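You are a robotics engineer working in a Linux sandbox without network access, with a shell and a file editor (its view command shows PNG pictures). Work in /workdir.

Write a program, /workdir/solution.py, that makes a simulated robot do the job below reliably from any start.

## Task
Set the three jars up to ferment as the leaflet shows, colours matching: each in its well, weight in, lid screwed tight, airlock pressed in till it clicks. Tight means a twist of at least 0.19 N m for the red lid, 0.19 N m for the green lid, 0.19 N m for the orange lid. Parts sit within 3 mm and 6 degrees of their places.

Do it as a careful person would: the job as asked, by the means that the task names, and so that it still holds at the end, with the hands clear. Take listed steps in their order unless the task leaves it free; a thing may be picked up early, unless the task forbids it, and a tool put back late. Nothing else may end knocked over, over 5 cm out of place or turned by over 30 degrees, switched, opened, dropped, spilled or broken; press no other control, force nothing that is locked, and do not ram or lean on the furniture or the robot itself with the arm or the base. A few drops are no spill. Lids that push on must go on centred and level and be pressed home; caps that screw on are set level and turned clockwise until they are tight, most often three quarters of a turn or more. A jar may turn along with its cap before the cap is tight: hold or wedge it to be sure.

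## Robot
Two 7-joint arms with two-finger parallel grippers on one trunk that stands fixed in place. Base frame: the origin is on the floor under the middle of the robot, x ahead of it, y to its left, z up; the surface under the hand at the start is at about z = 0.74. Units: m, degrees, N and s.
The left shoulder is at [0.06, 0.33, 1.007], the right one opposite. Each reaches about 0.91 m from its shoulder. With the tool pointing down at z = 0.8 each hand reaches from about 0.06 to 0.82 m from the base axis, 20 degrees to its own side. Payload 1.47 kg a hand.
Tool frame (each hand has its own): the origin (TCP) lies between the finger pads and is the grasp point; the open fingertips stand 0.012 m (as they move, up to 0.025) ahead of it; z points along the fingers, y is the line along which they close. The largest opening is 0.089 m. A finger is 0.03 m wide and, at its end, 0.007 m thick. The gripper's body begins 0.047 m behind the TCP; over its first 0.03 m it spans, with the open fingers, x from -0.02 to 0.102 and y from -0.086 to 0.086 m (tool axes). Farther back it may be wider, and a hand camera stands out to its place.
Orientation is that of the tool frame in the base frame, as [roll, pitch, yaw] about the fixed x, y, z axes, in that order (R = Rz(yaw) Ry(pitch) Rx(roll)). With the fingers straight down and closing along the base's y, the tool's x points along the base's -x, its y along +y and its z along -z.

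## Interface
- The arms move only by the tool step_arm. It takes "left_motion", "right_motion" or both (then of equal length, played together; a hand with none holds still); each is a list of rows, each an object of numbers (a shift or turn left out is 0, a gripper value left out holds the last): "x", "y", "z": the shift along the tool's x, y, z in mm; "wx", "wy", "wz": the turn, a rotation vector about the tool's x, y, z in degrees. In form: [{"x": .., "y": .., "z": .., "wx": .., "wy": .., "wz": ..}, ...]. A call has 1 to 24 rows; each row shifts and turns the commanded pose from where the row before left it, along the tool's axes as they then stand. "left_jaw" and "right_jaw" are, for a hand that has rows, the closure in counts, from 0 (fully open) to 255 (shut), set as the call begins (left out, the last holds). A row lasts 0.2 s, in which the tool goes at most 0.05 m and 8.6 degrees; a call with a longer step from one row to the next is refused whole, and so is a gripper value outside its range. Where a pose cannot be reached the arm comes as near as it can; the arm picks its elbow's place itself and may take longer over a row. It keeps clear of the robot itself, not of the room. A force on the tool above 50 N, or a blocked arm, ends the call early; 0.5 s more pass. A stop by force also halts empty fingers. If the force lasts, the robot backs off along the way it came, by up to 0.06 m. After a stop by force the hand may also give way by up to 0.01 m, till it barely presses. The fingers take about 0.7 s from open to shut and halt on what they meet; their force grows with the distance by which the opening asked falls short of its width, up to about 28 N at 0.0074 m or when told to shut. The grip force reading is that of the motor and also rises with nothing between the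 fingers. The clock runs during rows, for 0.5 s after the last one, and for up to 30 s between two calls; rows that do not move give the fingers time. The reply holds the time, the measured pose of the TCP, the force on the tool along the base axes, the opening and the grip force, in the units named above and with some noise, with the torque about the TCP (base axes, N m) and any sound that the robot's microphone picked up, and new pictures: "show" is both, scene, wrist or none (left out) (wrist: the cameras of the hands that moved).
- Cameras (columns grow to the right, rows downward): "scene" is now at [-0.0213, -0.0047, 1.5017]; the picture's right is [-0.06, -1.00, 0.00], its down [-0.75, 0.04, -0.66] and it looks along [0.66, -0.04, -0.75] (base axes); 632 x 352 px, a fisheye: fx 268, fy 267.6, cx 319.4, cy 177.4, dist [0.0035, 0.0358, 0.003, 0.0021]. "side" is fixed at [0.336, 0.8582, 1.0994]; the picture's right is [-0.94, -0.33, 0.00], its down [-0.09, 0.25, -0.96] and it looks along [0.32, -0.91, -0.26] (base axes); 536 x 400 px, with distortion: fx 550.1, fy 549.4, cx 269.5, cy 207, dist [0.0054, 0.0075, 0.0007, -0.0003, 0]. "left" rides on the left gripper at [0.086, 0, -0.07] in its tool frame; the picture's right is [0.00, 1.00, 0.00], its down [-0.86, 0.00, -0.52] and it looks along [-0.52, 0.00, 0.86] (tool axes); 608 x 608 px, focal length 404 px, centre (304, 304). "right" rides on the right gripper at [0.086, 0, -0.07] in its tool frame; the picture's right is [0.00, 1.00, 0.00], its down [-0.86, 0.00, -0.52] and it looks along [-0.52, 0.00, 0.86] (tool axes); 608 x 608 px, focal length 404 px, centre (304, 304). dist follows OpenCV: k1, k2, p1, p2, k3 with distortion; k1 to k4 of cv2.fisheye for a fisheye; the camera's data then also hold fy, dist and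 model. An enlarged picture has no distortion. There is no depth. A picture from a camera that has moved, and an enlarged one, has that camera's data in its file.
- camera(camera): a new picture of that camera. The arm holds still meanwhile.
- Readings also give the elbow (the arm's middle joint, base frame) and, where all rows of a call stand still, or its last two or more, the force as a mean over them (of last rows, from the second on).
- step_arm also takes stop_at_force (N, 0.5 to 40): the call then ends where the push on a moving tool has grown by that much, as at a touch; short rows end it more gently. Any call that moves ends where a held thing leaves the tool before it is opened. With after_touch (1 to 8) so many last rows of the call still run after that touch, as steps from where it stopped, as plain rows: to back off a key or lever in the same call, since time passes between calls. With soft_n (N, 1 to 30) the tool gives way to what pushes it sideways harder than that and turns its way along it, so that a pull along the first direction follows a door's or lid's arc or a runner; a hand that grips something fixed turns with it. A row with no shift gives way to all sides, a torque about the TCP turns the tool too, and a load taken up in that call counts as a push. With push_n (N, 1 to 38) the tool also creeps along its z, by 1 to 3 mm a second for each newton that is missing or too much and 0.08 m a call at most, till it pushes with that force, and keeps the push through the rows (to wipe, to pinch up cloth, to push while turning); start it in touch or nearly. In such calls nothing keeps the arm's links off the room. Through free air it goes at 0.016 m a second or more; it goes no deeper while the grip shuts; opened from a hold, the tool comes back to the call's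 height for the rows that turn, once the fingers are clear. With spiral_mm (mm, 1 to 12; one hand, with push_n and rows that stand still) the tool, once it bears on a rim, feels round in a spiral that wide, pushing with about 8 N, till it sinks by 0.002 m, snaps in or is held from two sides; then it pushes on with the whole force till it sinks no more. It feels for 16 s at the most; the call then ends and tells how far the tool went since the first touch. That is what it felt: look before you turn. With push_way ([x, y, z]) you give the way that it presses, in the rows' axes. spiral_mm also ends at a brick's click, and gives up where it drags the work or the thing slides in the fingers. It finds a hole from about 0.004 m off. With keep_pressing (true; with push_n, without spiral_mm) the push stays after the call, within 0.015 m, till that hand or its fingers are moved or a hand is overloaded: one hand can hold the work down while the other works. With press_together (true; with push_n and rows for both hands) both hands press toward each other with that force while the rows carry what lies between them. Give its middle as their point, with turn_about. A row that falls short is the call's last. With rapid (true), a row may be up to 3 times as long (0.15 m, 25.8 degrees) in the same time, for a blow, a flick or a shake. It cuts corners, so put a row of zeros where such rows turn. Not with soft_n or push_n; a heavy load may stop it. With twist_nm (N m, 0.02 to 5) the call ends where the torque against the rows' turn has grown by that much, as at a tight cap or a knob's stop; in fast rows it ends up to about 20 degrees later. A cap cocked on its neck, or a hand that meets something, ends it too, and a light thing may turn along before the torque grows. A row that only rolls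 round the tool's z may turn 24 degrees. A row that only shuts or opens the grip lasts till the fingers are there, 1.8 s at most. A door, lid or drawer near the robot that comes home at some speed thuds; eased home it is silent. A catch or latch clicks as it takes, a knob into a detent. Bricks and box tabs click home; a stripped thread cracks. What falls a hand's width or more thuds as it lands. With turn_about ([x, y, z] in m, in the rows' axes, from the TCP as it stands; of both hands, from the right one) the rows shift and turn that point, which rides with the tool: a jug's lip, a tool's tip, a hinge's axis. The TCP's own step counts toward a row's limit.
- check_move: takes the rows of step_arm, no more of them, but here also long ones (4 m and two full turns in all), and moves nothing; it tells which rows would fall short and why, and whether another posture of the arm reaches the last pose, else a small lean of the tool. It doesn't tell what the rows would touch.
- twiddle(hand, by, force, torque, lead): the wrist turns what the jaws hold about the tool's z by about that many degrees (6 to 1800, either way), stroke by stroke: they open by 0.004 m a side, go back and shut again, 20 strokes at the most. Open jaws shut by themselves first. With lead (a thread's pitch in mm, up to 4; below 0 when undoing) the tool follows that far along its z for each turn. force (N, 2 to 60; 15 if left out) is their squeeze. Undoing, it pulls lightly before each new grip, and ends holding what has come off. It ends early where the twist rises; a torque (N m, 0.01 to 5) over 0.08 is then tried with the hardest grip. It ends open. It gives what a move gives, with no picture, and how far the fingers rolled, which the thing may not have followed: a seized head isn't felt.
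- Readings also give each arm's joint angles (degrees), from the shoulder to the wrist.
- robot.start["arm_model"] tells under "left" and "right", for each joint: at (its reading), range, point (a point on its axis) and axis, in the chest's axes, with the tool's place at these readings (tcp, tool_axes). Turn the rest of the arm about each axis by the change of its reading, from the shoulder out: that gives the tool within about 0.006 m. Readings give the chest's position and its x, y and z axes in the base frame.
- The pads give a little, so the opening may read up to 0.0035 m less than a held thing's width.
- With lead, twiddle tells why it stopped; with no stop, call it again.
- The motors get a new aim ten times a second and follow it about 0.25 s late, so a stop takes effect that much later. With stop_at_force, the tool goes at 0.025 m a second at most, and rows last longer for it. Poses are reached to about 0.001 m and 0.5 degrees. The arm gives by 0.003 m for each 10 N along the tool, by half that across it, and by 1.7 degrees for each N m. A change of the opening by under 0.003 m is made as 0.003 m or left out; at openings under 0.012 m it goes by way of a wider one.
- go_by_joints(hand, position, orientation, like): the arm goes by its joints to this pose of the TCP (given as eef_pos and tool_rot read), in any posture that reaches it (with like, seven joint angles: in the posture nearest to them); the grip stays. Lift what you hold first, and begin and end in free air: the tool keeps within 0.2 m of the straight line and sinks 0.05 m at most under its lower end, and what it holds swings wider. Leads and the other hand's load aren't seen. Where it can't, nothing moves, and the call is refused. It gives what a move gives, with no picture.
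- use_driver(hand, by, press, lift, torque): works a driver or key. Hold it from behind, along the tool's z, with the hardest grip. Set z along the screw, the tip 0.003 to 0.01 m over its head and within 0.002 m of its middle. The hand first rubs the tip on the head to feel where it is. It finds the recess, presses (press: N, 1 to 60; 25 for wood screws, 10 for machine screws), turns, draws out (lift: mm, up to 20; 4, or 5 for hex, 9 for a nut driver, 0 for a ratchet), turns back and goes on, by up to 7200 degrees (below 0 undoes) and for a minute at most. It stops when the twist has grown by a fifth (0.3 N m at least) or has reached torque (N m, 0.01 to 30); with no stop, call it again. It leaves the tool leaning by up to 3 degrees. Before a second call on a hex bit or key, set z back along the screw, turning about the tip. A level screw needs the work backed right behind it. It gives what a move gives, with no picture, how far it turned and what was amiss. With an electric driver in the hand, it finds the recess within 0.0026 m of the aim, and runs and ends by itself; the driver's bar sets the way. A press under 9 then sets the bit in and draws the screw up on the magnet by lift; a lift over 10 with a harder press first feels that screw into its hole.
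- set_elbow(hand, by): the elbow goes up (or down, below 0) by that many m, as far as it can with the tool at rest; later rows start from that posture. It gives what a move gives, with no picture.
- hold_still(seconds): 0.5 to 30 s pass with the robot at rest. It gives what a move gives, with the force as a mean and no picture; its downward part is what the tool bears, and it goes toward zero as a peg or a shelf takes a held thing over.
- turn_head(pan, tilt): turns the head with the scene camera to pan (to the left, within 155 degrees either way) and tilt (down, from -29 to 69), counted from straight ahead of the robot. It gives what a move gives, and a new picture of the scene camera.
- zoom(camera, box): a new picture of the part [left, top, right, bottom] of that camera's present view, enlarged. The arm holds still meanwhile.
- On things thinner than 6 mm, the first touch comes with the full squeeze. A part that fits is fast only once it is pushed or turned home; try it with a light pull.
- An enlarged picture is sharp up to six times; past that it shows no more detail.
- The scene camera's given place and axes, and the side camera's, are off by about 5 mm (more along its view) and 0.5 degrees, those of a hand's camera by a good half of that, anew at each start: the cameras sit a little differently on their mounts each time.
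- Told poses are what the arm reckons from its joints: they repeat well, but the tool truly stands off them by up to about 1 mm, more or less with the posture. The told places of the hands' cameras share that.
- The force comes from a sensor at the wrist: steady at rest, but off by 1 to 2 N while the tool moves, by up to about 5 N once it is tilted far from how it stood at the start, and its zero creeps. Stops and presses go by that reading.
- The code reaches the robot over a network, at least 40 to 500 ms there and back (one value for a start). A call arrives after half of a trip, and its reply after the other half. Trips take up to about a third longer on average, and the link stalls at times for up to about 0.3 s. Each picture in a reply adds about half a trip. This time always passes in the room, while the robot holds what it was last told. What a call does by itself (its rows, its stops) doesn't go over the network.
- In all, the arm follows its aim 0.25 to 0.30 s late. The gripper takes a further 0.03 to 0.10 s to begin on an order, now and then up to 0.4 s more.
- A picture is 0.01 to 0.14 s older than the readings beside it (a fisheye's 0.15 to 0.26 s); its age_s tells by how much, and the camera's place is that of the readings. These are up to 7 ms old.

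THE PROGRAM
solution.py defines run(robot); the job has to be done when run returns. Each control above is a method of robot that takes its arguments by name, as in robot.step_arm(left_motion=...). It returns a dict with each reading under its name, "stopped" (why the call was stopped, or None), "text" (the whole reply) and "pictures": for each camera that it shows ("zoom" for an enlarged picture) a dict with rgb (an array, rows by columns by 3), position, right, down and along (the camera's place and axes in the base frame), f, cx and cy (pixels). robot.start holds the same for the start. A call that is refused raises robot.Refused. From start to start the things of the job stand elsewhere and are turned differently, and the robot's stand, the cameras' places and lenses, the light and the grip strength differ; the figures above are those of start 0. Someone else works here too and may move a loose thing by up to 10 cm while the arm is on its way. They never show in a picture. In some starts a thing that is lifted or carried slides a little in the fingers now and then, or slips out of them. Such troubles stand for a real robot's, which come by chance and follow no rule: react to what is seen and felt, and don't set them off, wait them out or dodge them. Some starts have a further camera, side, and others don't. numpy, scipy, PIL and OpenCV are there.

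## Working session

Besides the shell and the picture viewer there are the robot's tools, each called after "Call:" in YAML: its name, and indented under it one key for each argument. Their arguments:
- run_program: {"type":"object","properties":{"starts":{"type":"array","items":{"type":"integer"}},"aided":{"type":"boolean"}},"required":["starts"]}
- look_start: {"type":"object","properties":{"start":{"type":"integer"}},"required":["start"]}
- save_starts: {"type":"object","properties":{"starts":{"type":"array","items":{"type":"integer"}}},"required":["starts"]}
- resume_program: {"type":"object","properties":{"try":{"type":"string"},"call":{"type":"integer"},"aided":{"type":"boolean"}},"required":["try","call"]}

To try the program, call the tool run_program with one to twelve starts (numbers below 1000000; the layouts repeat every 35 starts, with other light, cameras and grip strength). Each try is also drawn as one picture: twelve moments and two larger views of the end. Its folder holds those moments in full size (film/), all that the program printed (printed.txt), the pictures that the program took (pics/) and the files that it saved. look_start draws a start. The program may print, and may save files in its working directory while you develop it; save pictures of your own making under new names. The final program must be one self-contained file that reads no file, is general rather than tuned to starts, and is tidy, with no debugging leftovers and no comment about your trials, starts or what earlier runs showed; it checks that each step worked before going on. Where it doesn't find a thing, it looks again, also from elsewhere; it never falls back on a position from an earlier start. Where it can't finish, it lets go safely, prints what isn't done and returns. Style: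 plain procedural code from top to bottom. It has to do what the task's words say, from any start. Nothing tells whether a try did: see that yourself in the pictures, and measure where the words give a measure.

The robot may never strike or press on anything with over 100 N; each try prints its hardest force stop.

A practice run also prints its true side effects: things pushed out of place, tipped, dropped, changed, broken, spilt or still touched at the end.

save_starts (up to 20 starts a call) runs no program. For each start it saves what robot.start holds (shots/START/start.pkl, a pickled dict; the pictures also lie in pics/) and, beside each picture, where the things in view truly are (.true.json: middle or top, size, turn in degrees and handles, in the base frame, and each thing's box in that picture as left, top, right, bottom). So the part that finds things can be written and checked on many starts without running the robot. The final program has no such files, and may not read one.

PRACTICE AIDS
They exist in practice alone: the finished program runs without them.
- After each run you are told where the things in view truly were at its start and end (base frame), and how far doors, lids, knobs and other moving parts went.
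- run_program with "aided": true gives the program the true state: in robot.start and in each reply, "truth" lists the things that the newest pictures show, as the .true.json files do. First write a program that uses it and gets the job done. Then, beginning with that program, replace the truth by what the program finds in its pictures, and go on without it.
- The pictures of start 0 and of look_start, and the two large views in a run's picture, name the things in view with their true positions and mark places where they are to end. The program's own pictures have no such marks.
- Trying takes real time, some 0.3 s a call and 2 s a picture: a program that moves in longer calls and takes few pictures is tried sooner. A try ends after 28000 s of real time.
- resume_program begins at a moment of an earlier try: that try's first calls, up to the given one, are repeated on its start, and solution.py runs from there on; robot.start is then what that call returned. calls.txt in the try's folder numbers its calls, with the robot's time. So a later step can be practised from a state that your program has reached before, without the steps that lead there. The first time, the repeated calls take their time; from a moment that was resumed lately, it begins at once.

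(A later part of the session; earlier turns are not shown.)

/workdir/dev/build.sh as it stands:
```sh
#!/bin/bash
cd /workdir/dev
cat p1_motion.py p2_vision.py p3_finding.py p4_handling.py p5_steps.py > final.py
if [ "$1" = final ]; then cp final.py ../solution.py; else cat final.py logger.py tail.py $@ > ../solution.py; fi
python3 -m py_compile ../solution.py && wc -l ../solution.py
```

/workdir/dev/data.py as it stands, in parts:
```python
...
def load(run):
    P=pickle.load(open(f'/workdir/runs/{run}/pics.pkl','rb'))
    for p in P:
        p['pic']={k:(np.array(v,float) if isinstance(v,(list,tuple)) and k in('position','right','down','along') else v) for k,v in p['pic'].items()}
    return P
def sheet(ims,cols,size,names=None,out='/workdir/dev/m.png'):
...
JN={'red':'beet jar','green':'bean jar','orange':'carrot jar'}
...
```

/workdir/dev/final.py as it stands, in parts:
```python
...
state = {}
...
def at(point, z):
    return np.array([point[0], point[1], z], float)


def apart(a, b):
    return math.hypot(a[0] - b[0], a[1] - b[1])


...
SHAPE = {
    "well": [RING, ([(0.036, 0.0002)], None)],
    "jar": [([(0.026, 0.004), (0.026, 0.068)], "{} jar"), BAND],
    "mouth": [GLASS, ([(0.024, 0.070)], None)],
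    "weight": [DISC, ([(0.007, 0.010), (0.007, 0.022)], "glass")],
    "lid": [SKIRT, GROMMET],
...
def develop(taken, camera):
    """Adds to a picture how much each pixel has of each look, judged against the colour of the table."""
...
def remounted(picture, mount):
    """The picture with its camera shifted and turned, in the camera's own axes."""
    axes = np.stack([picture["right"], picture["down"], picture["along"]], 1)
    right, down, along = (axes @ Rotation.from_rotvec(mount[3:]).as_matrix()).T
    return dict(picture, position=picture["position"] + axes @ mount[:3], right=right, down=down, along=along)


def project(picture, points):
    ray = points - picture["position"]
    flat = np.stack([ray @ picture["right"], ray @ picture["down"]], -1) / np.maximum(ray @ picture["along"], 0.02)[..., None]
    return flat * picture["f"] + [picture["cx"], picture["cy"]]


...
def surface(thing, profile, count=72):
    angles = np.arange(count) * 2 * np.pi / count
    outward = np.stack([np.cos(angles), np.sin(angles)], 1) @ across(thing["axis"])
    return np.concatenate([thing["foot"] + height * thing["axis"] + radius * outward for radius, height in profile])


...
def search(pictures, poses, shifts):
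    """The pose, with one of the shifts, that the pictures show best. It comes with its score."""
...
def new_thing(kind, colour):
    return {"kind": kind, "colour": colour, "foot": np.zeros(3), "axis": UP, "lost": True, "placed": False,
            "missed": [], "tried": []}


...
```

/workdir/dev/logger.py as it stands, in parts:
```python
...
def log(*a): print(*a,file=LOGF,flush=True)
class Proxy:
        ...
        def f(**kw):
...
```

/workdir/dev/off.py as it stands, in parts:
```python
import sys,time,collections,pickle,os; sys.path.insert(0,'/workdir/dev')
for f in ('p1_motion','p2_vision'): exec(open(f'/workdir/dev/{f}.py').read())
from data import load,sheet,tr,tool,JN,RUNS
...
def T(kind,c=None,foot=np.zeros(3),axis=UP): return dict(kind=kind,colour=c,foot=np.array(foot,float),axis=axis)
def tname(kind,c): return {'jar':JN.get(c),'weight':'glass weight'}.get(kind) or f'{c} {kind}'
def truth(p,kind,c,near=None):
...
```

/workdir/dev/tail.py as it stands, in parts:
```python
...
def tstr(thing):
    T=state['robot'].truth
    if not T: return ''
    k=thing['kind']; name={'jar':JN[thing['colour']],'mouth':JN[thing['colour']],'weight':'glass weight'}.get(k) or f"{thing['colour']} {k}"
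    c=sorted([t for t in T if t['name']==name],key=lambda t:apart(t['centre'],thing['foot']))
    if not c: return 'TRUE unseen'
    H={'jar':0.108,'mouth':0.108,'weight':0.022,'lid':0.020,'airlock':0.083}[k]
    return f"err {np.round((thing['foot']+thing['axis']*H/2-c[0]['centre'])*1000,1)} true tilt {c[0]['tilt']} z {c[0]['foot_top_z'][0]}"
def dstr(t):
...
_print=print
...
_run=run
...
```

Call:
run_program:
  starts: [0,2,5]
  aided: true

```text
start 0: the program crashed; ended at 4 s after 1 calls; force stops 0; side effects: none; picture: runs/013_start0/film.png
truly, at the start (base frame, m): jar board middle [0.707, -0.058, 0.754], turned -89.0 degrees; beet jar middle [0.832, 0.262, 0.794], turned -63.0 degrees; glass weight middle [0.442, 0.254, 0.751], turned -113.0 degrees; bean jar middle [0.73, 0.337, 0.794], turned -79.0 degrees; glass weight middle [0.607, 0.23, 0.751], turned -97.0 degrees; carrot jar middle [0.687, 0.216, 0.794], turned -112.0 degrees; glass weight middle [0.607, 0.058, 0.751], turned -79.0 degrees; red lid middle [0.565, -0.458, 0.75], turned -86.0 degrees; red airlock middle [0.758, -0.377, 0.793], turned -107.0 degrees; green lid middle [0.577, -0.336, 0.75], turned -72.0 degrees; green airlock middle [0.737, -0.443, 0.793], turned -107.0 degrees; orange lid middle [0.564, -0.219, 0.75], turned -87.0 degrees; orange airlock middle [0.779, -0.31, 0.793], turned -107.0 degrees; airlock stand middle [0.758, -0.377, 0.754], turned -107.0 degrees
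truly, at the end (base frame, m): jar board middle [0.707, -0.058, 0.754], turned -89.0 degrees; beet jar middle [0.832, 0.262, 0.794], turned -63.0 degrees; glass weight middle [0.442, 0.254, 0.751], turned -113.0 degrees; bean jar middle [0.73, 0.337, 0.794], turned -79.0 degrees; glass weight middle [0.607, 0.23, 0.751], turned -97.0 degrees; carrot jar middle [0.687, 0.216, 0.794], turned -112.0 degrees; glass weight middle [0.607, 0.058, 0.751], turned -79.0 degrees; red lid middle [0.565, -0.458, 0.75], turned -86.0 degrees; red airlock middle [0.758, -0.377, 0.793], turned -107.0 degrees; green lid middle [0.577, -0.336, 0.75], turned -72.0 degrees; green airlock middle [0.737, -0.443, 0.793], turned -107.0 degrees; orange lid middle [0.564, -0.219, 0.75], turned -87.0 degrees; orange airlock middle [0.779, -0.31, 0.793], turned -107.0 degrees
calls 1 t 0.0 real 3 cpu 1
Traceback (most recent call last):
  File "solution.py", line 1315, in run
    try: _run(Proxy(robot))
         ~~~~^^^^^^^^^^^^^^
  File "solution.py", line 1214, in run
    swing_to(hand, parking(hand), bearing(hand, parking(hand)), 0.0)
    ~~~~~~~~^^^^^^^^^^^^^^^^^^^^^^^^^^^^^^^^^^^^^^^^^^^^^^^^^^^^^^^^
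  File "solution.py", line 193, in swing_to
    reply = call("go_by_joints", hand=hand, position=[float(v) for v in position],
  File "solution.py", line 57, in call
    reply = getattr(state["robot"], name)(**given)
  File "solution.py", line 1251, in f
    if h and h+'_eef_pos' in r: log(s.n,r['t'],h[0],j(r[h+'_eef_pos']),'|',j(r[h+'_tool_rot']),'F',j(r[h+'_contact_force']),'T',j(r[h+'_wrist_torque']),'g',r[h+'_finger_gap'],'q',j(int(x) for x in r[h+'_joint angles']),*ex)
                                ~~~^^^^^^^^^^^^^^^^^^^^^^^^^^^^^^^^^^^^^^^^^^^^^^^^^^^^^^^^^^^^^^^^^^^^^^^^^^^^^^^^^^^^^^^^^^^^^^^^^^^^^^^^^^^^^^^^^^^^^^^^^^^^^^^^^^^^^^^^^^^^^^^^^^^^^^^^^^^^^^^^^^^^^^^^^^^^^^^^^^^^^^^^^^^^
  File "solution.py", line 1239, in log
    def log(*a): print(*a,file=LOGF,flush=True)
                 ~~~~~^^^^^^^^^^^^^^^^^^^^^^^^^
TypeError: print() got an unexpected keyword argument 'file'

start 2: the program crashed; ended at 4 s after 1 calls; force stops 0; side effects: none; picture: runs/013_start2/film.png
truly, at the start (base frame, m): jar board middle [0.72, -0.053, 0.754], turned -88.0 degrees; beet jar middle [0.794, 0.281, 0.794], turned -77.0 degrees; glass weight middle [0.574, 0.291, 0.751], turned -70.0 degrees; bean jar middle [0.69, 0.39, 0.794], turned -106.0 degrees; glass weight middle [0.472, 0.203, 0.751], turned -116.0 degrees; carrot jar middle [0.703, 0.202, 0.794], turned -77.0 degrees; glass weight middle [0.53, 0.017, 0.751], turned -56.0 degrees; red lid middle [0.559, -0.437, 0.75], turned -110.0 degrees; red airlock middle [0.711, -0.396, 0.793], turned -96.0 degrees; green lid middle [0.468, -0.266, 0.75], turned -87.0 degrees; green airlock middle [0.704, -0.465, 0.793], turned -96.0 degrees; orange lid middle [0.499, -0.163, 0.75],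 turned -119.0 degrees; orange airlock middle [0.719, -0.326, 0.793], turned -96.0 degrees; airlock stand middle [0.711, -0.396, 0.754], turned -96.0 degrees; leaflet middle [0.942, -0.207, 0.873], turned -79.0 degrees
truly, at the end (base frame, m): jar board middle [0.72, -0.053, 0.754], turned -88.0 degrees; beet jar middle [0.794, 0.281, 0.794], turned -77.0 degrees; glass weight middle [0.574, 0.291, 0.751], turned -70.0 degrees; bean jar middle [0.69, 0.39, 0.794], turned -106.0 degrees; glass weight middle [0.472, 0.203, 0.751], turned -116.0 degrees; carrot jar middle [0.703, 0.202, 0.794], turned -77.0 degrees; glass weight middle [0.53, 0.017, 0.751], turned -56.0 degrees; red lid middle [0.559, -0.437, 0.75], turned -110.0 degrees; red airlock middle [0.711, -0.396, 0.793], turned -96.0 degrees; green lid middle [0.468, -0.266, 0.75], turned -87.0 degrees; green airlock middle [0.704, -0.465, 0.793], turned -96.0 degrees; orange lid middle [0.499, -0.163, 0.75], turned -119.0 degrees; orange airlock middle [0.719, -0.326, 0.793], turned -96.0 degrees; airlock stand middle [0.711, -0.396, 0.754], turned -96.0 degrees
calls 1 t 0.0 real 2 cpu 1
Traceback (most recent call last):
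  File "solution.py", line 1315, in run
    try: _run(Proxy(robot))
         ~~~~^^^^^^^^^^^^^^
  File "solution.py", line 1214, in run
    swing_to(hand, parking(hand), bearing(hand, parking(hand)), 0.0)
    ~~~~~~~~^^^^^^^^^^^^^^^^^^^^^^^^^^^^^^^^^^^^^^^^^^^^^^^^^^^^^^^^
  File "solution.py", line 193, in swing_to
    reply = call("go_by_joints", hand=hand, position=[float(v) for v in position],
  File "solution.py", line 57, in call
    reply = getattr(state["robot"], name)(**given)
  File "solution.py", line 1251, in f
    if h and h+'_eef_pos' in r: log(s.n,r['t'],h[0],j(r[h+'_eef_pos']),'|',j(r[h+'_tool_rot']),'F',j(r[h+'_contact_force']),'T',j(r[h+'_wrist_torque']),'g',r[h+'_finger_gap'],'q',j(int(x) for x in r[h+'_joint angles']),*ex)
                                ~~~^^^^^^^^^^^^^^^^^^^^^^^^^^^^^^^^^^^^^^^^^^^^^^^^^^^^^^^^^^^^^^^^^^^^^^^^^^^^^^^^^^^^^^^^^^^^^^^^^^^^^^^^^^^^^^^^^^^^^^^^^^^^^^^^^^^^^^^^^^^^^^^^^^^^^^^^^^^^^^^^^^^^^^^^^^^^^^^^^^^^^^^^^^^^
  File "solution.py", line 1239, in log
    def log(*a): print(*a,file=LOGF,flush=True)
                 ~~~~~^^^^^^^^^^^^^^^^^^^^^^^^^
TypeError: print() got an unexpected keyword argument 'file'

start 5: the program crashed; ended at 3 s after 1 calls; force stops 0; side effects: none; picture: runs/013_start5/film.png
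truly, at the start (base frame, m): jar board middle [0.685, -0.05, 0.754], turned -90.0 degrees; beet jar middle [0.866, 0.218, 0.794], turned -49.0 degrees; glass weight middle [0.617, 0.293, 0.751], turned -126.0 degrees; bean jar middle [0.714, 0.328, 0.794], turned -86.0 degrees; glass weight middle [0.487, 0.106, 0.751], turned -115.0 degrees; carrot jar middle [0.676, 0.186, 0.794], turned -93.0 degrees; glass weight middle [0.562, 0.088, 0.751], turned -120.0 degrees; red lid middle [0.593, -0.463, 0.75], turned -108.0 degrees; red airlock middle [0.756, -0.336, 0.793], turned -90.0 degrees; green lid middle [0.539, -0.335, 0.75], turned -77.0 degrees; green airlock middle [0.757, -0.406, 0.793], turned -90.0 degrees; orange lid middle [0.667, -0.298, 0.75], turned -102.0 degrees; orange airlock middle [0.756, -0.266, 0.793], turned -90.0 degrees
truly, at the end (base frame, m): jar board middle [0.685, -0.05, 0.754], turned -90.0 degrees; beet jar middle [0.866, 0.218, 0.794], turned -49.0 degrees; glass weight middle [0.617, 0.293, 0.751], turned -126.0 degrees; bean jar middle [0.714, 0.328, 0.794], turned -86.0 degrees; glass weight middle [0.487, 0.106, 0.751], turned -115.0 degrees; carrot jar middle [0.676, 0.186, 0.794], turned -93.0 degrees; glass weight middle [0.562, 0.088, 0.751], turned -120.0 degrees; red lid middle [0.593, -0.463, 0.75], turned -108.0 degrees; red airlock middle [0.756, -0.336, 0.793], turned -90.0 degrees; green lid middle [0.539, -0.335, 0.75], turned -77.0 degrees; green airlock middle [0.757, -0.406, 0.793], turned -90.0 degrees; orange lid middle [0.667, -0.298, 0.75], turned -102.0 degrees; orange airlock middle [0.756, -0.266, 0.793], turned -90.0 degrees
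calls 1 t 0.0 real 2 cpu 1
Traceback (most recent call last):
  File "solution.py", line 1315, in run
    try: _run(Proxy(robot))
         ~~~~^^^^^^^^^^^^^^
  File "solution.py", line 1214, in run
    swing_to(hand, parking(hand), bearing(hand, parking(hand)), 0.0)
    ~~~~~~~~^^^^^^^^^^^^^^^^^^^^^^^^^^^^^^^^^^^^^^^^^^^^^^^^^^^^^^^^
  File "solution.py", line 193, in swing_to
    reply = call("go_by_joints", hand=hand, position=[float(v) for v in position],
  File "solution.py", line 57, in call
    reply = getattr(state["robot"], name)(**given)
  File "solution.py", line 1251, in f
    if h and h+'_eef_pos' in r: log(s.n,r['t'],h[0],j(r[h+'_eef_pos']),'|',j(r[h+'_tool_rot']),'F',j(r[h+'_contact_force']),'T',j(r[h+'_wrist_torque']),'g',r[h+'_finger_gap'],'q',j(int(x) for x in r[h+'_joint angles']),*ex)
                                ~~~^^^^^^^^^^^^^^^^^^^^^^^^^^^^^^^^^^^^^^^^^^^^^^^^^^^^^^^^^^^^^^^^^^^^^^^^^^^^^^^^^^^^^^^^^^^^^^^^^^^^^^^^^^^^^^^^^^^^^^^^^^^^^^^^^^^^^^^^^^^^^^^^^^^^^^^^^^^^^^^^^^^^^^^^^^^^^^^^^^^^^^^^^^^^
  File "solution.py", line 1239, in log
    def log(*a): print(*a,file=LOGF,flush=True)
                 ~~~~~^^^^^^^^^^^^^^^^^^^^^^^^^
TypeError: print() got an unexpected keyword argument 'file'
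```

```bash
cd /workdir/dev; sed -i "s/^def log(\*a): print(\*a,file=LOGF,flush=True)/def log(*a): LOGF.write(' '.join(map(str,a))+'\\\\n'); LOGF.flush()/" logger.py; grep -n "def log(" logger.py; python3 - <<'E'
s=open('tail.py').read()
s=s.replace("""    try: _run(Proxy(robot))
    finally:""","""    try: _run(Proxy(robot))
    except Exception as e:
        import traceback; _print('CRASH',repr(e)[:300],[(f.name,f.lineno) for f in traceback.extract_tb(e.__traceback__)][-6:])
    finally:""")
open('tail.py','w').write(s)
E
./build.sh
cat > /workdir/dev/h.sh <<'E'
#!/bin/bash
# headline log of a run
grep -E '^#' /workdir/runs/$1/log.txt | grep -vE "${2:-XXXX}" | sed -E 's/([ \[-])0\./\1./g; s/ +/ /g; s/^# //; s/true tilt/tt/' | cut -c1-${3:-150}
E
chmod +x h.sh
```

```text
7:def log(*a): LOGF.write(' '.join(map(str,a))+'\n'); LOGF.flush()
1319 ../solution.py
```

Call:
run_program:
  starts: [2]
  aided: true

```text
start 2: the program ran to its end; ended at 748 s after 438 calls; force stops 0; side effects: none; picture: runs/014_start2/film.png
truly, at the start (base frame, m): jar board middle [0.72, -0.053, 0.754], turned -88.0 degrees; beet jar middle [0.794, 0.281, 0.794], turned -77.0 degrees; glass weight middle [0.574, 0.291, 0.751], turned -70.0 degrees; bean jar middle [0.69, 0.39, 0.794], turned -106.0 degrees; glass weight middle [0.472, 0.203, 0.751], turned -116.0 degrees; carrot jar middle [0.703, 0.202, 0.794], turned -77.0 degrees; glass weight middle [0.53, 0.017, 0.751], turned -56.0 degrees; red lid middle [0.559, -0.437, 0.75], turned -110.0 degrees; red airlock middle [0.711, -0.396, 0.793], turned -96.0 degrees; green lid middle [0.468, -0.266, 0.75], turned -87.0 degrees; green airlock middle [0.704, -0.465, 0.793], turned -96.0 degrees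; orange lid middle [0.499, -0.163, 0.75], turned -119.0 degrees; orange airlock middle [0.719, -0.326, 0.793], turned -96.0 degrees; airlock stand middle [0.711, -0.396, 0.754], turned -96.0 degrees; leaflet middle [0.942, -0.207, 0.873], turned -79.0 degrees
truly, at the end (base frame, m): jar board middle [0.722, -0.052, 0.754], turned -88.0 degrees; beet jar middle [0.718, 0.054, 0.802], turned -102.0 degrees; glass weight middle [0.718, 0.054, 0.829], turned -94.0 degrees; bean jar middle [0.721, -0.051, 0.802], turned -139.0 degrees; glass weight middle [0.72, -0.052, 0.829], turned -141.0 degrees; carrot jar middle [0.724, -0.156, 0.802], turned -101.0 degrees; glass weight middle [0.724, -0.158, 0.829], turned -76.0 degrees; red lid middle [0.718, 0.054, 0.854], turned -112.0 degrees; red airlock middle [0.718, 0.054, 0.89], turned -126.0 degrees; green lid middle [0.721, -0.051, 0.854], turned -125.0 degrees; green airlock middle [0.704, -0.465, 0.793], turned -96.0 degrees; orange lid middle [0.724, -0.156, 0.854], turned -164.0 degrees; orange airlock middle [0.719, -0.326, 0.793], turned -96.0 degrees; airlock stand middle [0.711, -0.396, 0.754], turned -96.0 degrees
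The orange jar: the left arm did not get through: out of reach.
The orange jar: the left arm did not get through: out of reach.
The orange jar: the left arm did not get through: out of reach.
The orange jar: the left arm did not get through: out of reach.
It could not be put on a free spot: the left arm did not get through: out of reach.
The red airlock: its lid is not seen on the jar.
The red airlock: its lid is not seen on the jar.
The red airlock: its lid is not seen on the jar.
The red airlock: its lid is not seen on the jar.
The red airlock: its lid is not seen on the jar.
The red airlock: its lid is not seen on the jar.
The red airlock: its lid is not seen on the jar.
The red airlock: its lid is not seen on the jar.
Stopping: the red airlock could not be placed.
Not done: the red airlock is not pressed in; the green airlock is not pressed in; the orange airlock is not pressed in.
calls 438 t 748.0 real 780 cpu 44
```

```bash
cd /workdir; dev/h.sh 014_start2 | head -120; grep -n -B4 "PRINT The orange" runs/014_start2/log.txt | head -12 | cut -c1-330
```

```text
survey red well [.7167 .0562 .768 ] tilt .0 sc .74 sup .00 
survey green well [ .7187 -.0482 .768 ] tilt .0 sc .68 sup .00 
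survey orange well [ .7204 -.1531 .768 ] tilt .0 sc .56 sup .00 
survey orange lid [ .4975 -.1584 .74 ] tilt .0 sc .76 sup .00 err [-1.5 4.6 . ] tt 0 z .74 
survey green lid [ .4656 -.2603 .74 ] tilt .0 sc .86 sup .00 err [-2.4 5.7 . ] tt 0 z .74 
survey red lid [ .5549 -.4303 .74 ] tilt .0 sc .80 sup .00 err [-4.1 6.7 . ] tt 0 z .74 
survey orange airlock [ .7133 -.3203 .752 ] tilt .0 sc .69 sup .00 err [-5.7 5.7 .5] tt 0 z .752 
survey green airlock [ .6982 -.4589 .752 ] tilt .0 sc .74 sup .00 err [-5.8 6.1 .5] tt 0 z .752 
survey red airlock [ .7057 -.3898 .752 ] tilt .0 sc .75 sup .00 err [-5.3 6.2 .5] tt 0 z .752 
survey orange weight [.5301 .0227 .74 ] tilt .0 sc .89 sup .00 err [.1 5.7 . ] tt 0 z .74 
survey green weight [.4743 .2097 .74 ] tilt .0 sc .89 sup .00 err [2.3 6.7 . ] tt 0 z .74 
survey red weight [.5772 .2976 .74 ] tilt .0 sc .88 sup .00 err [3.2 6.6 . ] tt 0 z .74 
survey orange jar [.7052 .2083 .74 ] tilt .0 sc .67 sup .00 err [2.2 6.3 . ] tt 0 z .74 
survey green jar [.6963 .3978 .74 ] tilt .0 sc .77 sup .00 err [6.3 7.8 . ] tt 0 z .74 
survey red jar [.7981 .2873 .74 ] tilt .0 sc .67 sup .00 err [4.1 6.3 . ] tt 0 z .74 
mount right [-2.9 -. 2.8 -5.5 5.5 1.7] shift [ .0008 -.0044 . ] [array([.7163, .0524, .768 ]), array([ .7195, -.0526, .768 ]), array([ .7226, -.1576, 
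mount left [ .6 -1.4 -.5 -2.1 -1.8 1.7] shift [ .0003 -.004 . ] [array([.7169, .0527, .768 ]), array([ .719 , -.0523, .768 ]), array([ .7211, -.1572, 
PRINT The orange jar: the left arm did not get through: out of reach.
RECOVER
PRINT The orange jar: the left arm did not get through: out of reach.
RECOVER
PRINT The orange jar: the left arm did not get through: out of reach.
RECOVER
LOOK jar_is_set False orange
locate left True orange jar [.7026 .204 .74 ] tilt .0 sc .65 sup .54 err [-.4 2. -. ] tt 0 z .74
grip orange jar left off -4 lean 30 cost 0 direct
picked orange jar [.7027 .2037 .74 ] tilt .0 sc .65 sup .54 err [-.3 .7 -. ] tt 0 z .74
inspect [-39.9 -.5 68.1] lean 29.8 best .51 err [. .8 .3] tt 0 z .79
inspect [-45.1 -.2 103.4] lean 16.5 best .32 err [ .3 .4 -34.7] tt 1 z .791
PRINT The orange jar: the left arm did not get through: out of reach.
RECOVER
PRINT It could not be put on a free spot: the left arm did not get through: out of reach.
LOOK jar_is_set True orange jar [ .7236 -.1572 .748 ] tilt .0 sc .65 sup .54 err [-.4 .8 . ] tt 0 z .748
LOOK jar_is_set False green
locate left True green jar [.69 .3916 .74 ] tilt .0 sc .76 sup .50 err [-. 1.6 -. ] tt 0 z .74
grip green jar left off -6 lean 15 cost 1 direct
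picked green jar [.6897 .3909 .74 ] tilt .0 sc .76 sup .50 err [-.3 -.1 -. ] tt 0 z .74
inspect [-21.2 -.8 76.3] lean 15.1 best .59 err [-.9 1.2 -.4] tt 0 z .79
inspect [-21.1 -. 76.5] lean 15.1 best .53 err [ .2 1.1 -.7] tt 0 z .79
LOOK jar_is_set True green jar [ .7205 -.0525 .748 ] tilt .0 sc .76 sup .50 err [-.5 .5 . ] tt 0 z .748
LOOK jar_is_set False red
locate left True red jar [.7936 .2818 .74 ] tilt .0 sc .70 sup .63 err [-.4 .8 -. ] tt 0 z .74
grip red jar left off 4 lean 15 cost 0 direct
picked red jar [.7934 .282 .74 ] tilt .0 sc .70 sup .63 err [-.6 . -. ] tt 0 z .74
inspect [-20.4 -.6 76.1] lean 14.9 best .57 err [-.7 .5 -.2] tt 0 z .79
inspect [-20.7 . 76.7] lean 14.9 best .53 err [-.2 .6 -.1] tt 0 z .789
LOOK jar_is_set True red jar [.7179 .0519 .748 ] tilt .0 sc .70 sup .63 err [-.1 .9 . ] tt 0 z .748
LOOK weight_is_in False red
locate left True red weight [.5741 .2921 .74 ] tilt .0 sc .87 sup .99 err [.1 1.1 . ] tt 0 z .74
grip red weight left off 4 lean 4 cost 0 direct
picked red weight [.5738 .2917 .74 ] tilt .0 sc .87 sup .99 err [-.2 .7 . ] tt 0 z .74
inspect [-.4 -.8 42.4] lean 4.0 best .73 err [-.9 1.4 -.5] tt 0 z .799
inspect [-.2 -.5 42.7] lean 4.0 best .69 err [-.4 .8 -.3] tt 0 z .865
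LOOK weight_is_in True red weight [.7172 .0526 .818 ] tilt .0 sc .87 sup .99 err [.2 .6 . ] tt 0 z .818
LOOK weight_is_in False green
locate right True green weight [.4732 .2036 .74 ] tilt .0 sc .89 sup 1.00 err [1.2 .6 . ] tt 0 z .74
grip green weight right off -7 lean 5 cost 1 direct
picked green weight [.4734 .2045 .74 ] tilt .0 sc .89 sup 1.00 err [2.4 .5 . ] tt 0 z .74
inspect [-3.5 -.3 42.8] lean 5.0 best .72 err [ .4 .5 -1. ] tt 0 z .79
inspect [-3.3 -.9 41.6] lean 5.0 best .47 err [ .4 .8 -.4] tt 0 z .867
LOOK weight_is_in True green weight [ .7196 -.0535 .818 ] tilt .0 sc .89 sup 1.00 err [-.4 .5 . ] tt 0 z .818
LOOK weight_is_in False orange
locate right True orange weight [.5307 .0185 .74 ] tilt .0 sc .91 sup 1.00 err [.7 1.5 . ] tt 0 z .74
grip orange weight right off -7 lean 0 cost 1 direct
picked orange weight [.5312 .018 .74 ] tilt .0 sc .91 sup 1.00 err [ 1.2 -. . ] tt 0 z .74
inspect [-1.1 -.4 42.5] lean -.0 best .74 err [ .6 .5 -1. ] tt 0 z .799
inspect [-1.2 . 42.4] lean -.0 best .64 err [ .5 .4 -1.2] tt 0 z .867
LOOK weight_is_in True orange weight [ .7239 -.1595 .818 ] tilt .0 sc .91 sup 1.00 err [.9 .5 . ] tt 0 z .818
LOOK lid_is_tight False red
locate right True red lid [ .5597 -.437 .74 ] tilt .0 sc .92 sup .88 err [ .7 -. . ] tt 0 z .74
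grip red lid right off -3 lean 20 cost 0 direct
picked red lid [ .5602 -.4373 .74 ] tilt .0 sc .92 sup .88 err [2.2 .7 . ] tt 0 z .74
inspect [-8.9 -.7 26.8] lean 20.1 best .88 err [ 1.1 -.3 -.9] tt 0 z .789
inspect [-8.5 .3 25.4] lean 20.1 best .88 err [ .3 1.5 -.4] tt 0 z .866
tighten True [[10.2, 11.8, 14.3, 14.7, 14.6, 14.4], [.01, .28, .28, .26, .32, .44]] zero [.3 .01]
LOOK lid_is_tight True red lid [.7177 .0537 .8431] tilt .4 sc .87 sup 1.00 err [ .8 .8 -.9] tt 0 z .844
LOOK lid_is_tight False green
locate right True green lid [ .4686 -.2657 .74 ] tilt .0 sc .91 sup .86 err [.6 .3 . ] tt 0 z .74
grip green lid right off 6 lean 6 cost 1 direct
picked green lid [ .4687 -.2656 .74 ] tilt .0 sc .91 sup .86 err [.7 .4 . ] tt 0 z .74
inspect [-6.7 -.6 25.9] lean 5.8 best .68 err [ .5 .8 -.2] tt 0 z .796
inspect [-7.1 .3 25.5] lean 5.8 best .63 err [ .1 .5 -1. ] tt 0 z .865
tighten True [[11.1, 13.4, 14.3, 15.4, 15.7, 15.2], [.02, .16, .24, .27, .32, .34]] zero [.4 .01]
LOOK lid_is_tight True green lid [ .7213 -.0509 .8431] tilt .5 sc .82 sup 1.00 err [ .3 1.1 -.9] tt 0 z .844
LOOK lid_is_tight False orange
locate right True orange lid [ .4998 -.163 .74 ] tilt .0 sc .88 sup .86 err [.8 . . ] tt 0 z .74
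grip orange lid right off -6 lean 0 cost 1 direct
picked orange lid [ .4999 -.163 .74 ] tilt .0 sc .88 sup .86 err [.9 . . ] tt 0 z .74
inspect [-5.7 -.3 24.9] lean .0 best .90 err [ .8 .6 -.7] tt 0 z .795
inspect [-6.2 -.3 26.1] lean -.0 best .89 err [-.1 .7 -.5] tt 0 z .866
inspect [-6.5 -. 25.3] lean 1.6 best .88 err [ . .7 -.8] tt 1 z .862
tighten True [[10.5, 13.7, 15.1, 14.9], [-.03, .2, .27, .29]] zero [ .8 -. ]
LOOK lid_is_tight True orange lid [ .725 -.1556 .8436] tilt .4 sc .86 sup 1.00 err [ 1.1 .4 -.4] tt 0 z .844
LOOK airlock_is_home False red
locate right True red airlock [ .7118 -.3962 .752 ] tilt .0 sc .73 sup .99 err [ .8 -.2 .5] tt 0 z .752
grip red airlock right off 66 lean 20 cost 7 direct
picked red airlock [ .7118 -.3947 .752 ] tilt .0 sc .73 sup .99 err [ .8 1.3 -.5] tt 0 z .752
inspect [-24.9 -.3 67.9] lean 20.2 best .76 err [-.2 1.9 .1] tt 0 z .79
inspect [-25.4 -.4 68.3] lean 20.2 best .78 err [ .8 1. -.5] tt 1 z .874
click True
PRINT The red airlock: its lid is not seen on the jar.
RECOVER
PRINT The red airlock: its lid is not seen on the jar.
RECOVER
PRINT The red airlock: its lid is not seen on the jar.
RECOVER
PRINT The red airlock: its lid is not seen on the jar.
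RECOVER
PRINT The red airlock: its lid is not seen on the jar.
RECOVER
PRINT The red airlock: its lid is not seen on the jar.
RECOVER
PRINT The red airlock: its lid is not seen on the jar.
RECOVER
PRINT The red airlock: its lid is not seen on the jar.
RECOVER
PRINT Stopping: the red airlock could not be placed.
PRINT Not done: the red airlock is not pressed in; the green airlock is not pressed in; the orange airlock is not pressed in.
40-  PIC 23 left
41-# mount left [ 0.6 -1.4 -0.5 -2.1 -1.8  1.7] shift [ 0.0003 -0.004   0.    ] [array([0.7169, 0.0527, 0.768 ]), array([ 0.719 , -0.0523,  0.768 ]), array([ 0.7211, -0.1572,  0.768 ])]
42-   TRUE jar board [0.72, -0.053, 0.754] -88.0 0 [0.74, 0.768]
43-24 59.7 l 0.6467 -0.0344 0.961 | -179.9 -1.8 72.6 F 0.0 0.0 -0.1 T 0.0 0.0 0.01 g 0.0888 q 30 61 8 23 -8 95 106 left hand out of reach, approached as far as the arm can: row 3 (row 3: the arm is stretched; short by 0.004 m and 3.0 degrees)
44:# PRINT The orange jar: the left arm did not get through: out of reach.
45-# RECOVER
46-25 61.0 l 0.6468 -0.0345 0.9614 | 180.0 -1.7 72.7 F -0.1 -0.1 0.0 T 0.01 -0.01 0.0 g 0.0888 q 30 61 8 23 -8 95 106
47-26 61.9 l 0.6465 -0.0345 0.9613 | -179.9 -1.7 72.7 F 0.1 0.0 -0.2 T 0.0 0.01 0.01 g 0.0888 q 30 60 7 26 -8 94 106
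48-27 63.1 l 0.6467 -0.0392 0.9571 | 179.8 -2.5 65.5 F -0.3 0.0 -0.4 T 0.0 -0.04 0.01 g 0.0888 q 31 62 6 23 -8 95 99 left hand out of reach, approached as far as the arm can: row 2 (row 2: the arm is stretched; short by 0.007 m and 7.0 degrees)
49:# PRINT The orange jar: the left arm did not get through: out of reach.
50-# RECOVER
51-28 64.4 l 0.6468 -0.0392 0.9572 | 179.8 -2.5 65.5 F -0.3 0.1 -0.4 T -0.02 -0.04 0.0 g 0.0888 q 31 62 6 23 -8 95 99
```

```bash
cd /workdir/dev; cat > off2.py <<'E'
import sys,time,collections,pickle,os,json,glob,copy; sys.path.insert(0,'/workdir/dev')
for f in ('p1_motion','p2_vision','p3_finding','p4_handling','p5_steps'): exec(open(f'/workdir/dev/{f}.py').read())
from data import sheet,JN
np.set_printoptions(precision=4,suppress=True,linewidth=200)
_C={}
def recs(run):
    if run not in _C: _C[run]={p['n']:p for p in pickle.load(open(f'/workdir/runs/{run}/pics.pkl','rb'))}
    return _C[run]
def pic(run,n):
    p=recs(run)[n]; h=p['hand']; f=sorted(glob.glob(f'/workdir/runs/{run}/pics/*_{h}.json'))
    f=[x for x in f if int(os.path.basename(x).split('_')[0])>0]
    k=[m for m,q in recs(run).items() if q['hand']==h].index(n)
    t=json.load(open(f[k])); t['rgb']=cv2.imread(f[k][:-4]+'png')[...,::-1].copy()
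    state.update(table={h:p['table']},things=copy.deepcopy(p['things']),wells=copy.deepcopy(p['wells']),reading=p['reading'],held=None,fixtures=[])
    P=remounted(develop(t,h),p['mount']); P['rgb']=t['rgb']; P['truth']=p['truth']; P['hand']=h
    return P
def draw(P,things,gain=1.3,parts=None):
    im=cv2.convertScaleAbs(P['rgb'],alpha=gain)
    for t in things:
        for prof,_ in parts or SHAPE[t['kind']]:
            h=cv2.convexHull(np.round((project(P,surface(t,prof))-0.5)*16).astype(np.int32)); cv2.polylines(im,[h],True,(255,255,0),1,cv2.LINE_AA,4)
    return im
def tru(P,kind,c,near=None):
    name={'jar':JN.get(c),'mouth':JN.get(c),'weight':'glass weight'}.get(kind) or f'{c} {kind}'
    L=[t for t in P['truth'] if t['name']==name]
    if near is not None: L.sort(key=lambda t:apart(t['centre'],near))
    return L and dict(new_thing(kind,c),foot=at(L[0]['centre'],L[0]['foot_top_z'][0]),tilt=L[0]['tilt'],centre=np.array(L[0]['centre']))
def tagged(run,pat):
    import re
    out=[];n=None
    for l in open(f'/workdir/runs/{run}/log.txt'):
        if l.startswith('  PIC'): n=int(l.split()[1])
        elif re.search(pat,l): out.append(n)
    return out
E
cat > t.py <<'E'
from off2 import *
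r='014_start2'
I=tagged(r,'# inspect'); A=tagged(r,'not seen on the jar')
ims=[]
for n in [I[0],I[1],I[3],I[5],I[-1],A[0]]:
    P=pic(r,n); ims.append(draw(P,[]))
sheet(ims,3,560)
E
python3 t.py; grep -n "LOOK weight_is_in False orange" -B3 ../runs/014_start2/log.txt | cut -c1-150;  grep -n "LOOK weight_is_in True orange" -B14 ../runs/014_start2/log.txt | cut -c1-150
```

```text
223-  PIC 141 right
224-  refind orange mouth [ 0.7245 -0.1583  0.7466] tilt 0.0 sc 0.62 sup 0.99 err [ 0.5 -0.3 -1.4] true tilt 0 z 0.748
225-  refind orange weight [ 0.7165 -0.1663  0.818 ] tilt 0.0 sc 0.00 sup 0.00 err [  -3.5 -112.3    0. ] true tilt 0 z 0.818
226:# LOOK weight_is_in False orange
241-# inspect [-1.1 -0.4 42.5] lean -0.0 best 0.74 err [ 0.6  0.5 -1. ] true tilt 0 z 0.799
242-152 274.7 r 0.6712 -0.1049 0.8415 | -179.9 0.0 14.6 F 0.2 0.3 -0.1 T -0.06 0.03 -0.01 g 0.0135 q -1 47 33 74 -26 64 19
243-153 276.0 r 0.6709 -0.105 0.9082 | -179.9 0.1 14.7 F 0.0 0.2 -0.2 T -0.04 0.0 0.0 g 0.0135 q 0 44 33 69 -23 73 17
244-154 277.5 r 0.7258 -0.1583 0.9082 | -179.9 0.1 14.6 F -0.2 0.3 -0.2 T -0.05 -0.02 0.0 g 0.0135 q 0 54 30 50 -24 80 9
245-  PIC 155 right
246-# inspect [-1.2  0.  42.4] lean -0.0 best 0.64 err [ 0.5  0.4 -1.2] true tilt 0 z 0.867
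247-156 279.1 r 0.7256 -0.1585 0.9083 | -179.9 0.1 14.6 F 0.0 0.5 -0.2 T -0.08 0.01 0.0 g 0.0135 q 0 54 30 50 -24 80 9
248-157 283.1 r 0.7254 -0.1592 0.8603 | -179.9 0.1 14.6 F 0.1 0.3 0.0 T -0.05 0.01 0.01 g 0.0135 q -1 55 32 56 -27 74 11
249-158 284.6 r 0.7253 -0.1587 0.8606 | -179.9 0.1 14.6 F -0.2 1.1 0.6 T -0.07 0.04 -0.01 g 0.0182 q -1 55 32 56 -27 74 11
250-159 286.0 r 0.7255 -0.1578 0.9054 | -179.9 0.1 14.6 F 0.0 0.4 0.0 T -0.08 0.0 -0.01 g 0.0191 q 0 54 32 50 -25 80 9
251-160 287.9 r 0.6571 -0.1747 0.9076 | 179.7 -11.9 14.4 F 0.1 0.3 0.4 T -0.04 0.04 0.0 g 0.0191 q -17 28 37 99 -23 47 15
252-  PIC 161 right
253-  refind orange mouth [ 0.724  -0.1582  0.7461] tilt 0.0 sc 0.60 sup 1.00 err [ 1.  -0.2 -1.9] true tilt 0 z 0.748
254-  refind orange weight [ 0.7239 -0.1595  0.8177] tilt 0.0 sc 0.95 sup 0.98 err [ 0.9  0.5 -0.3] true tilt 0 z 0.818
255:# LOOK weight_is_in True orange weight [ 0.7239 -0.1595  0.818 ] tilt 0.0 sc 0.91 sup 1.00 err [0.9 0.5 0. ] true tilt 0 z 0.818
```

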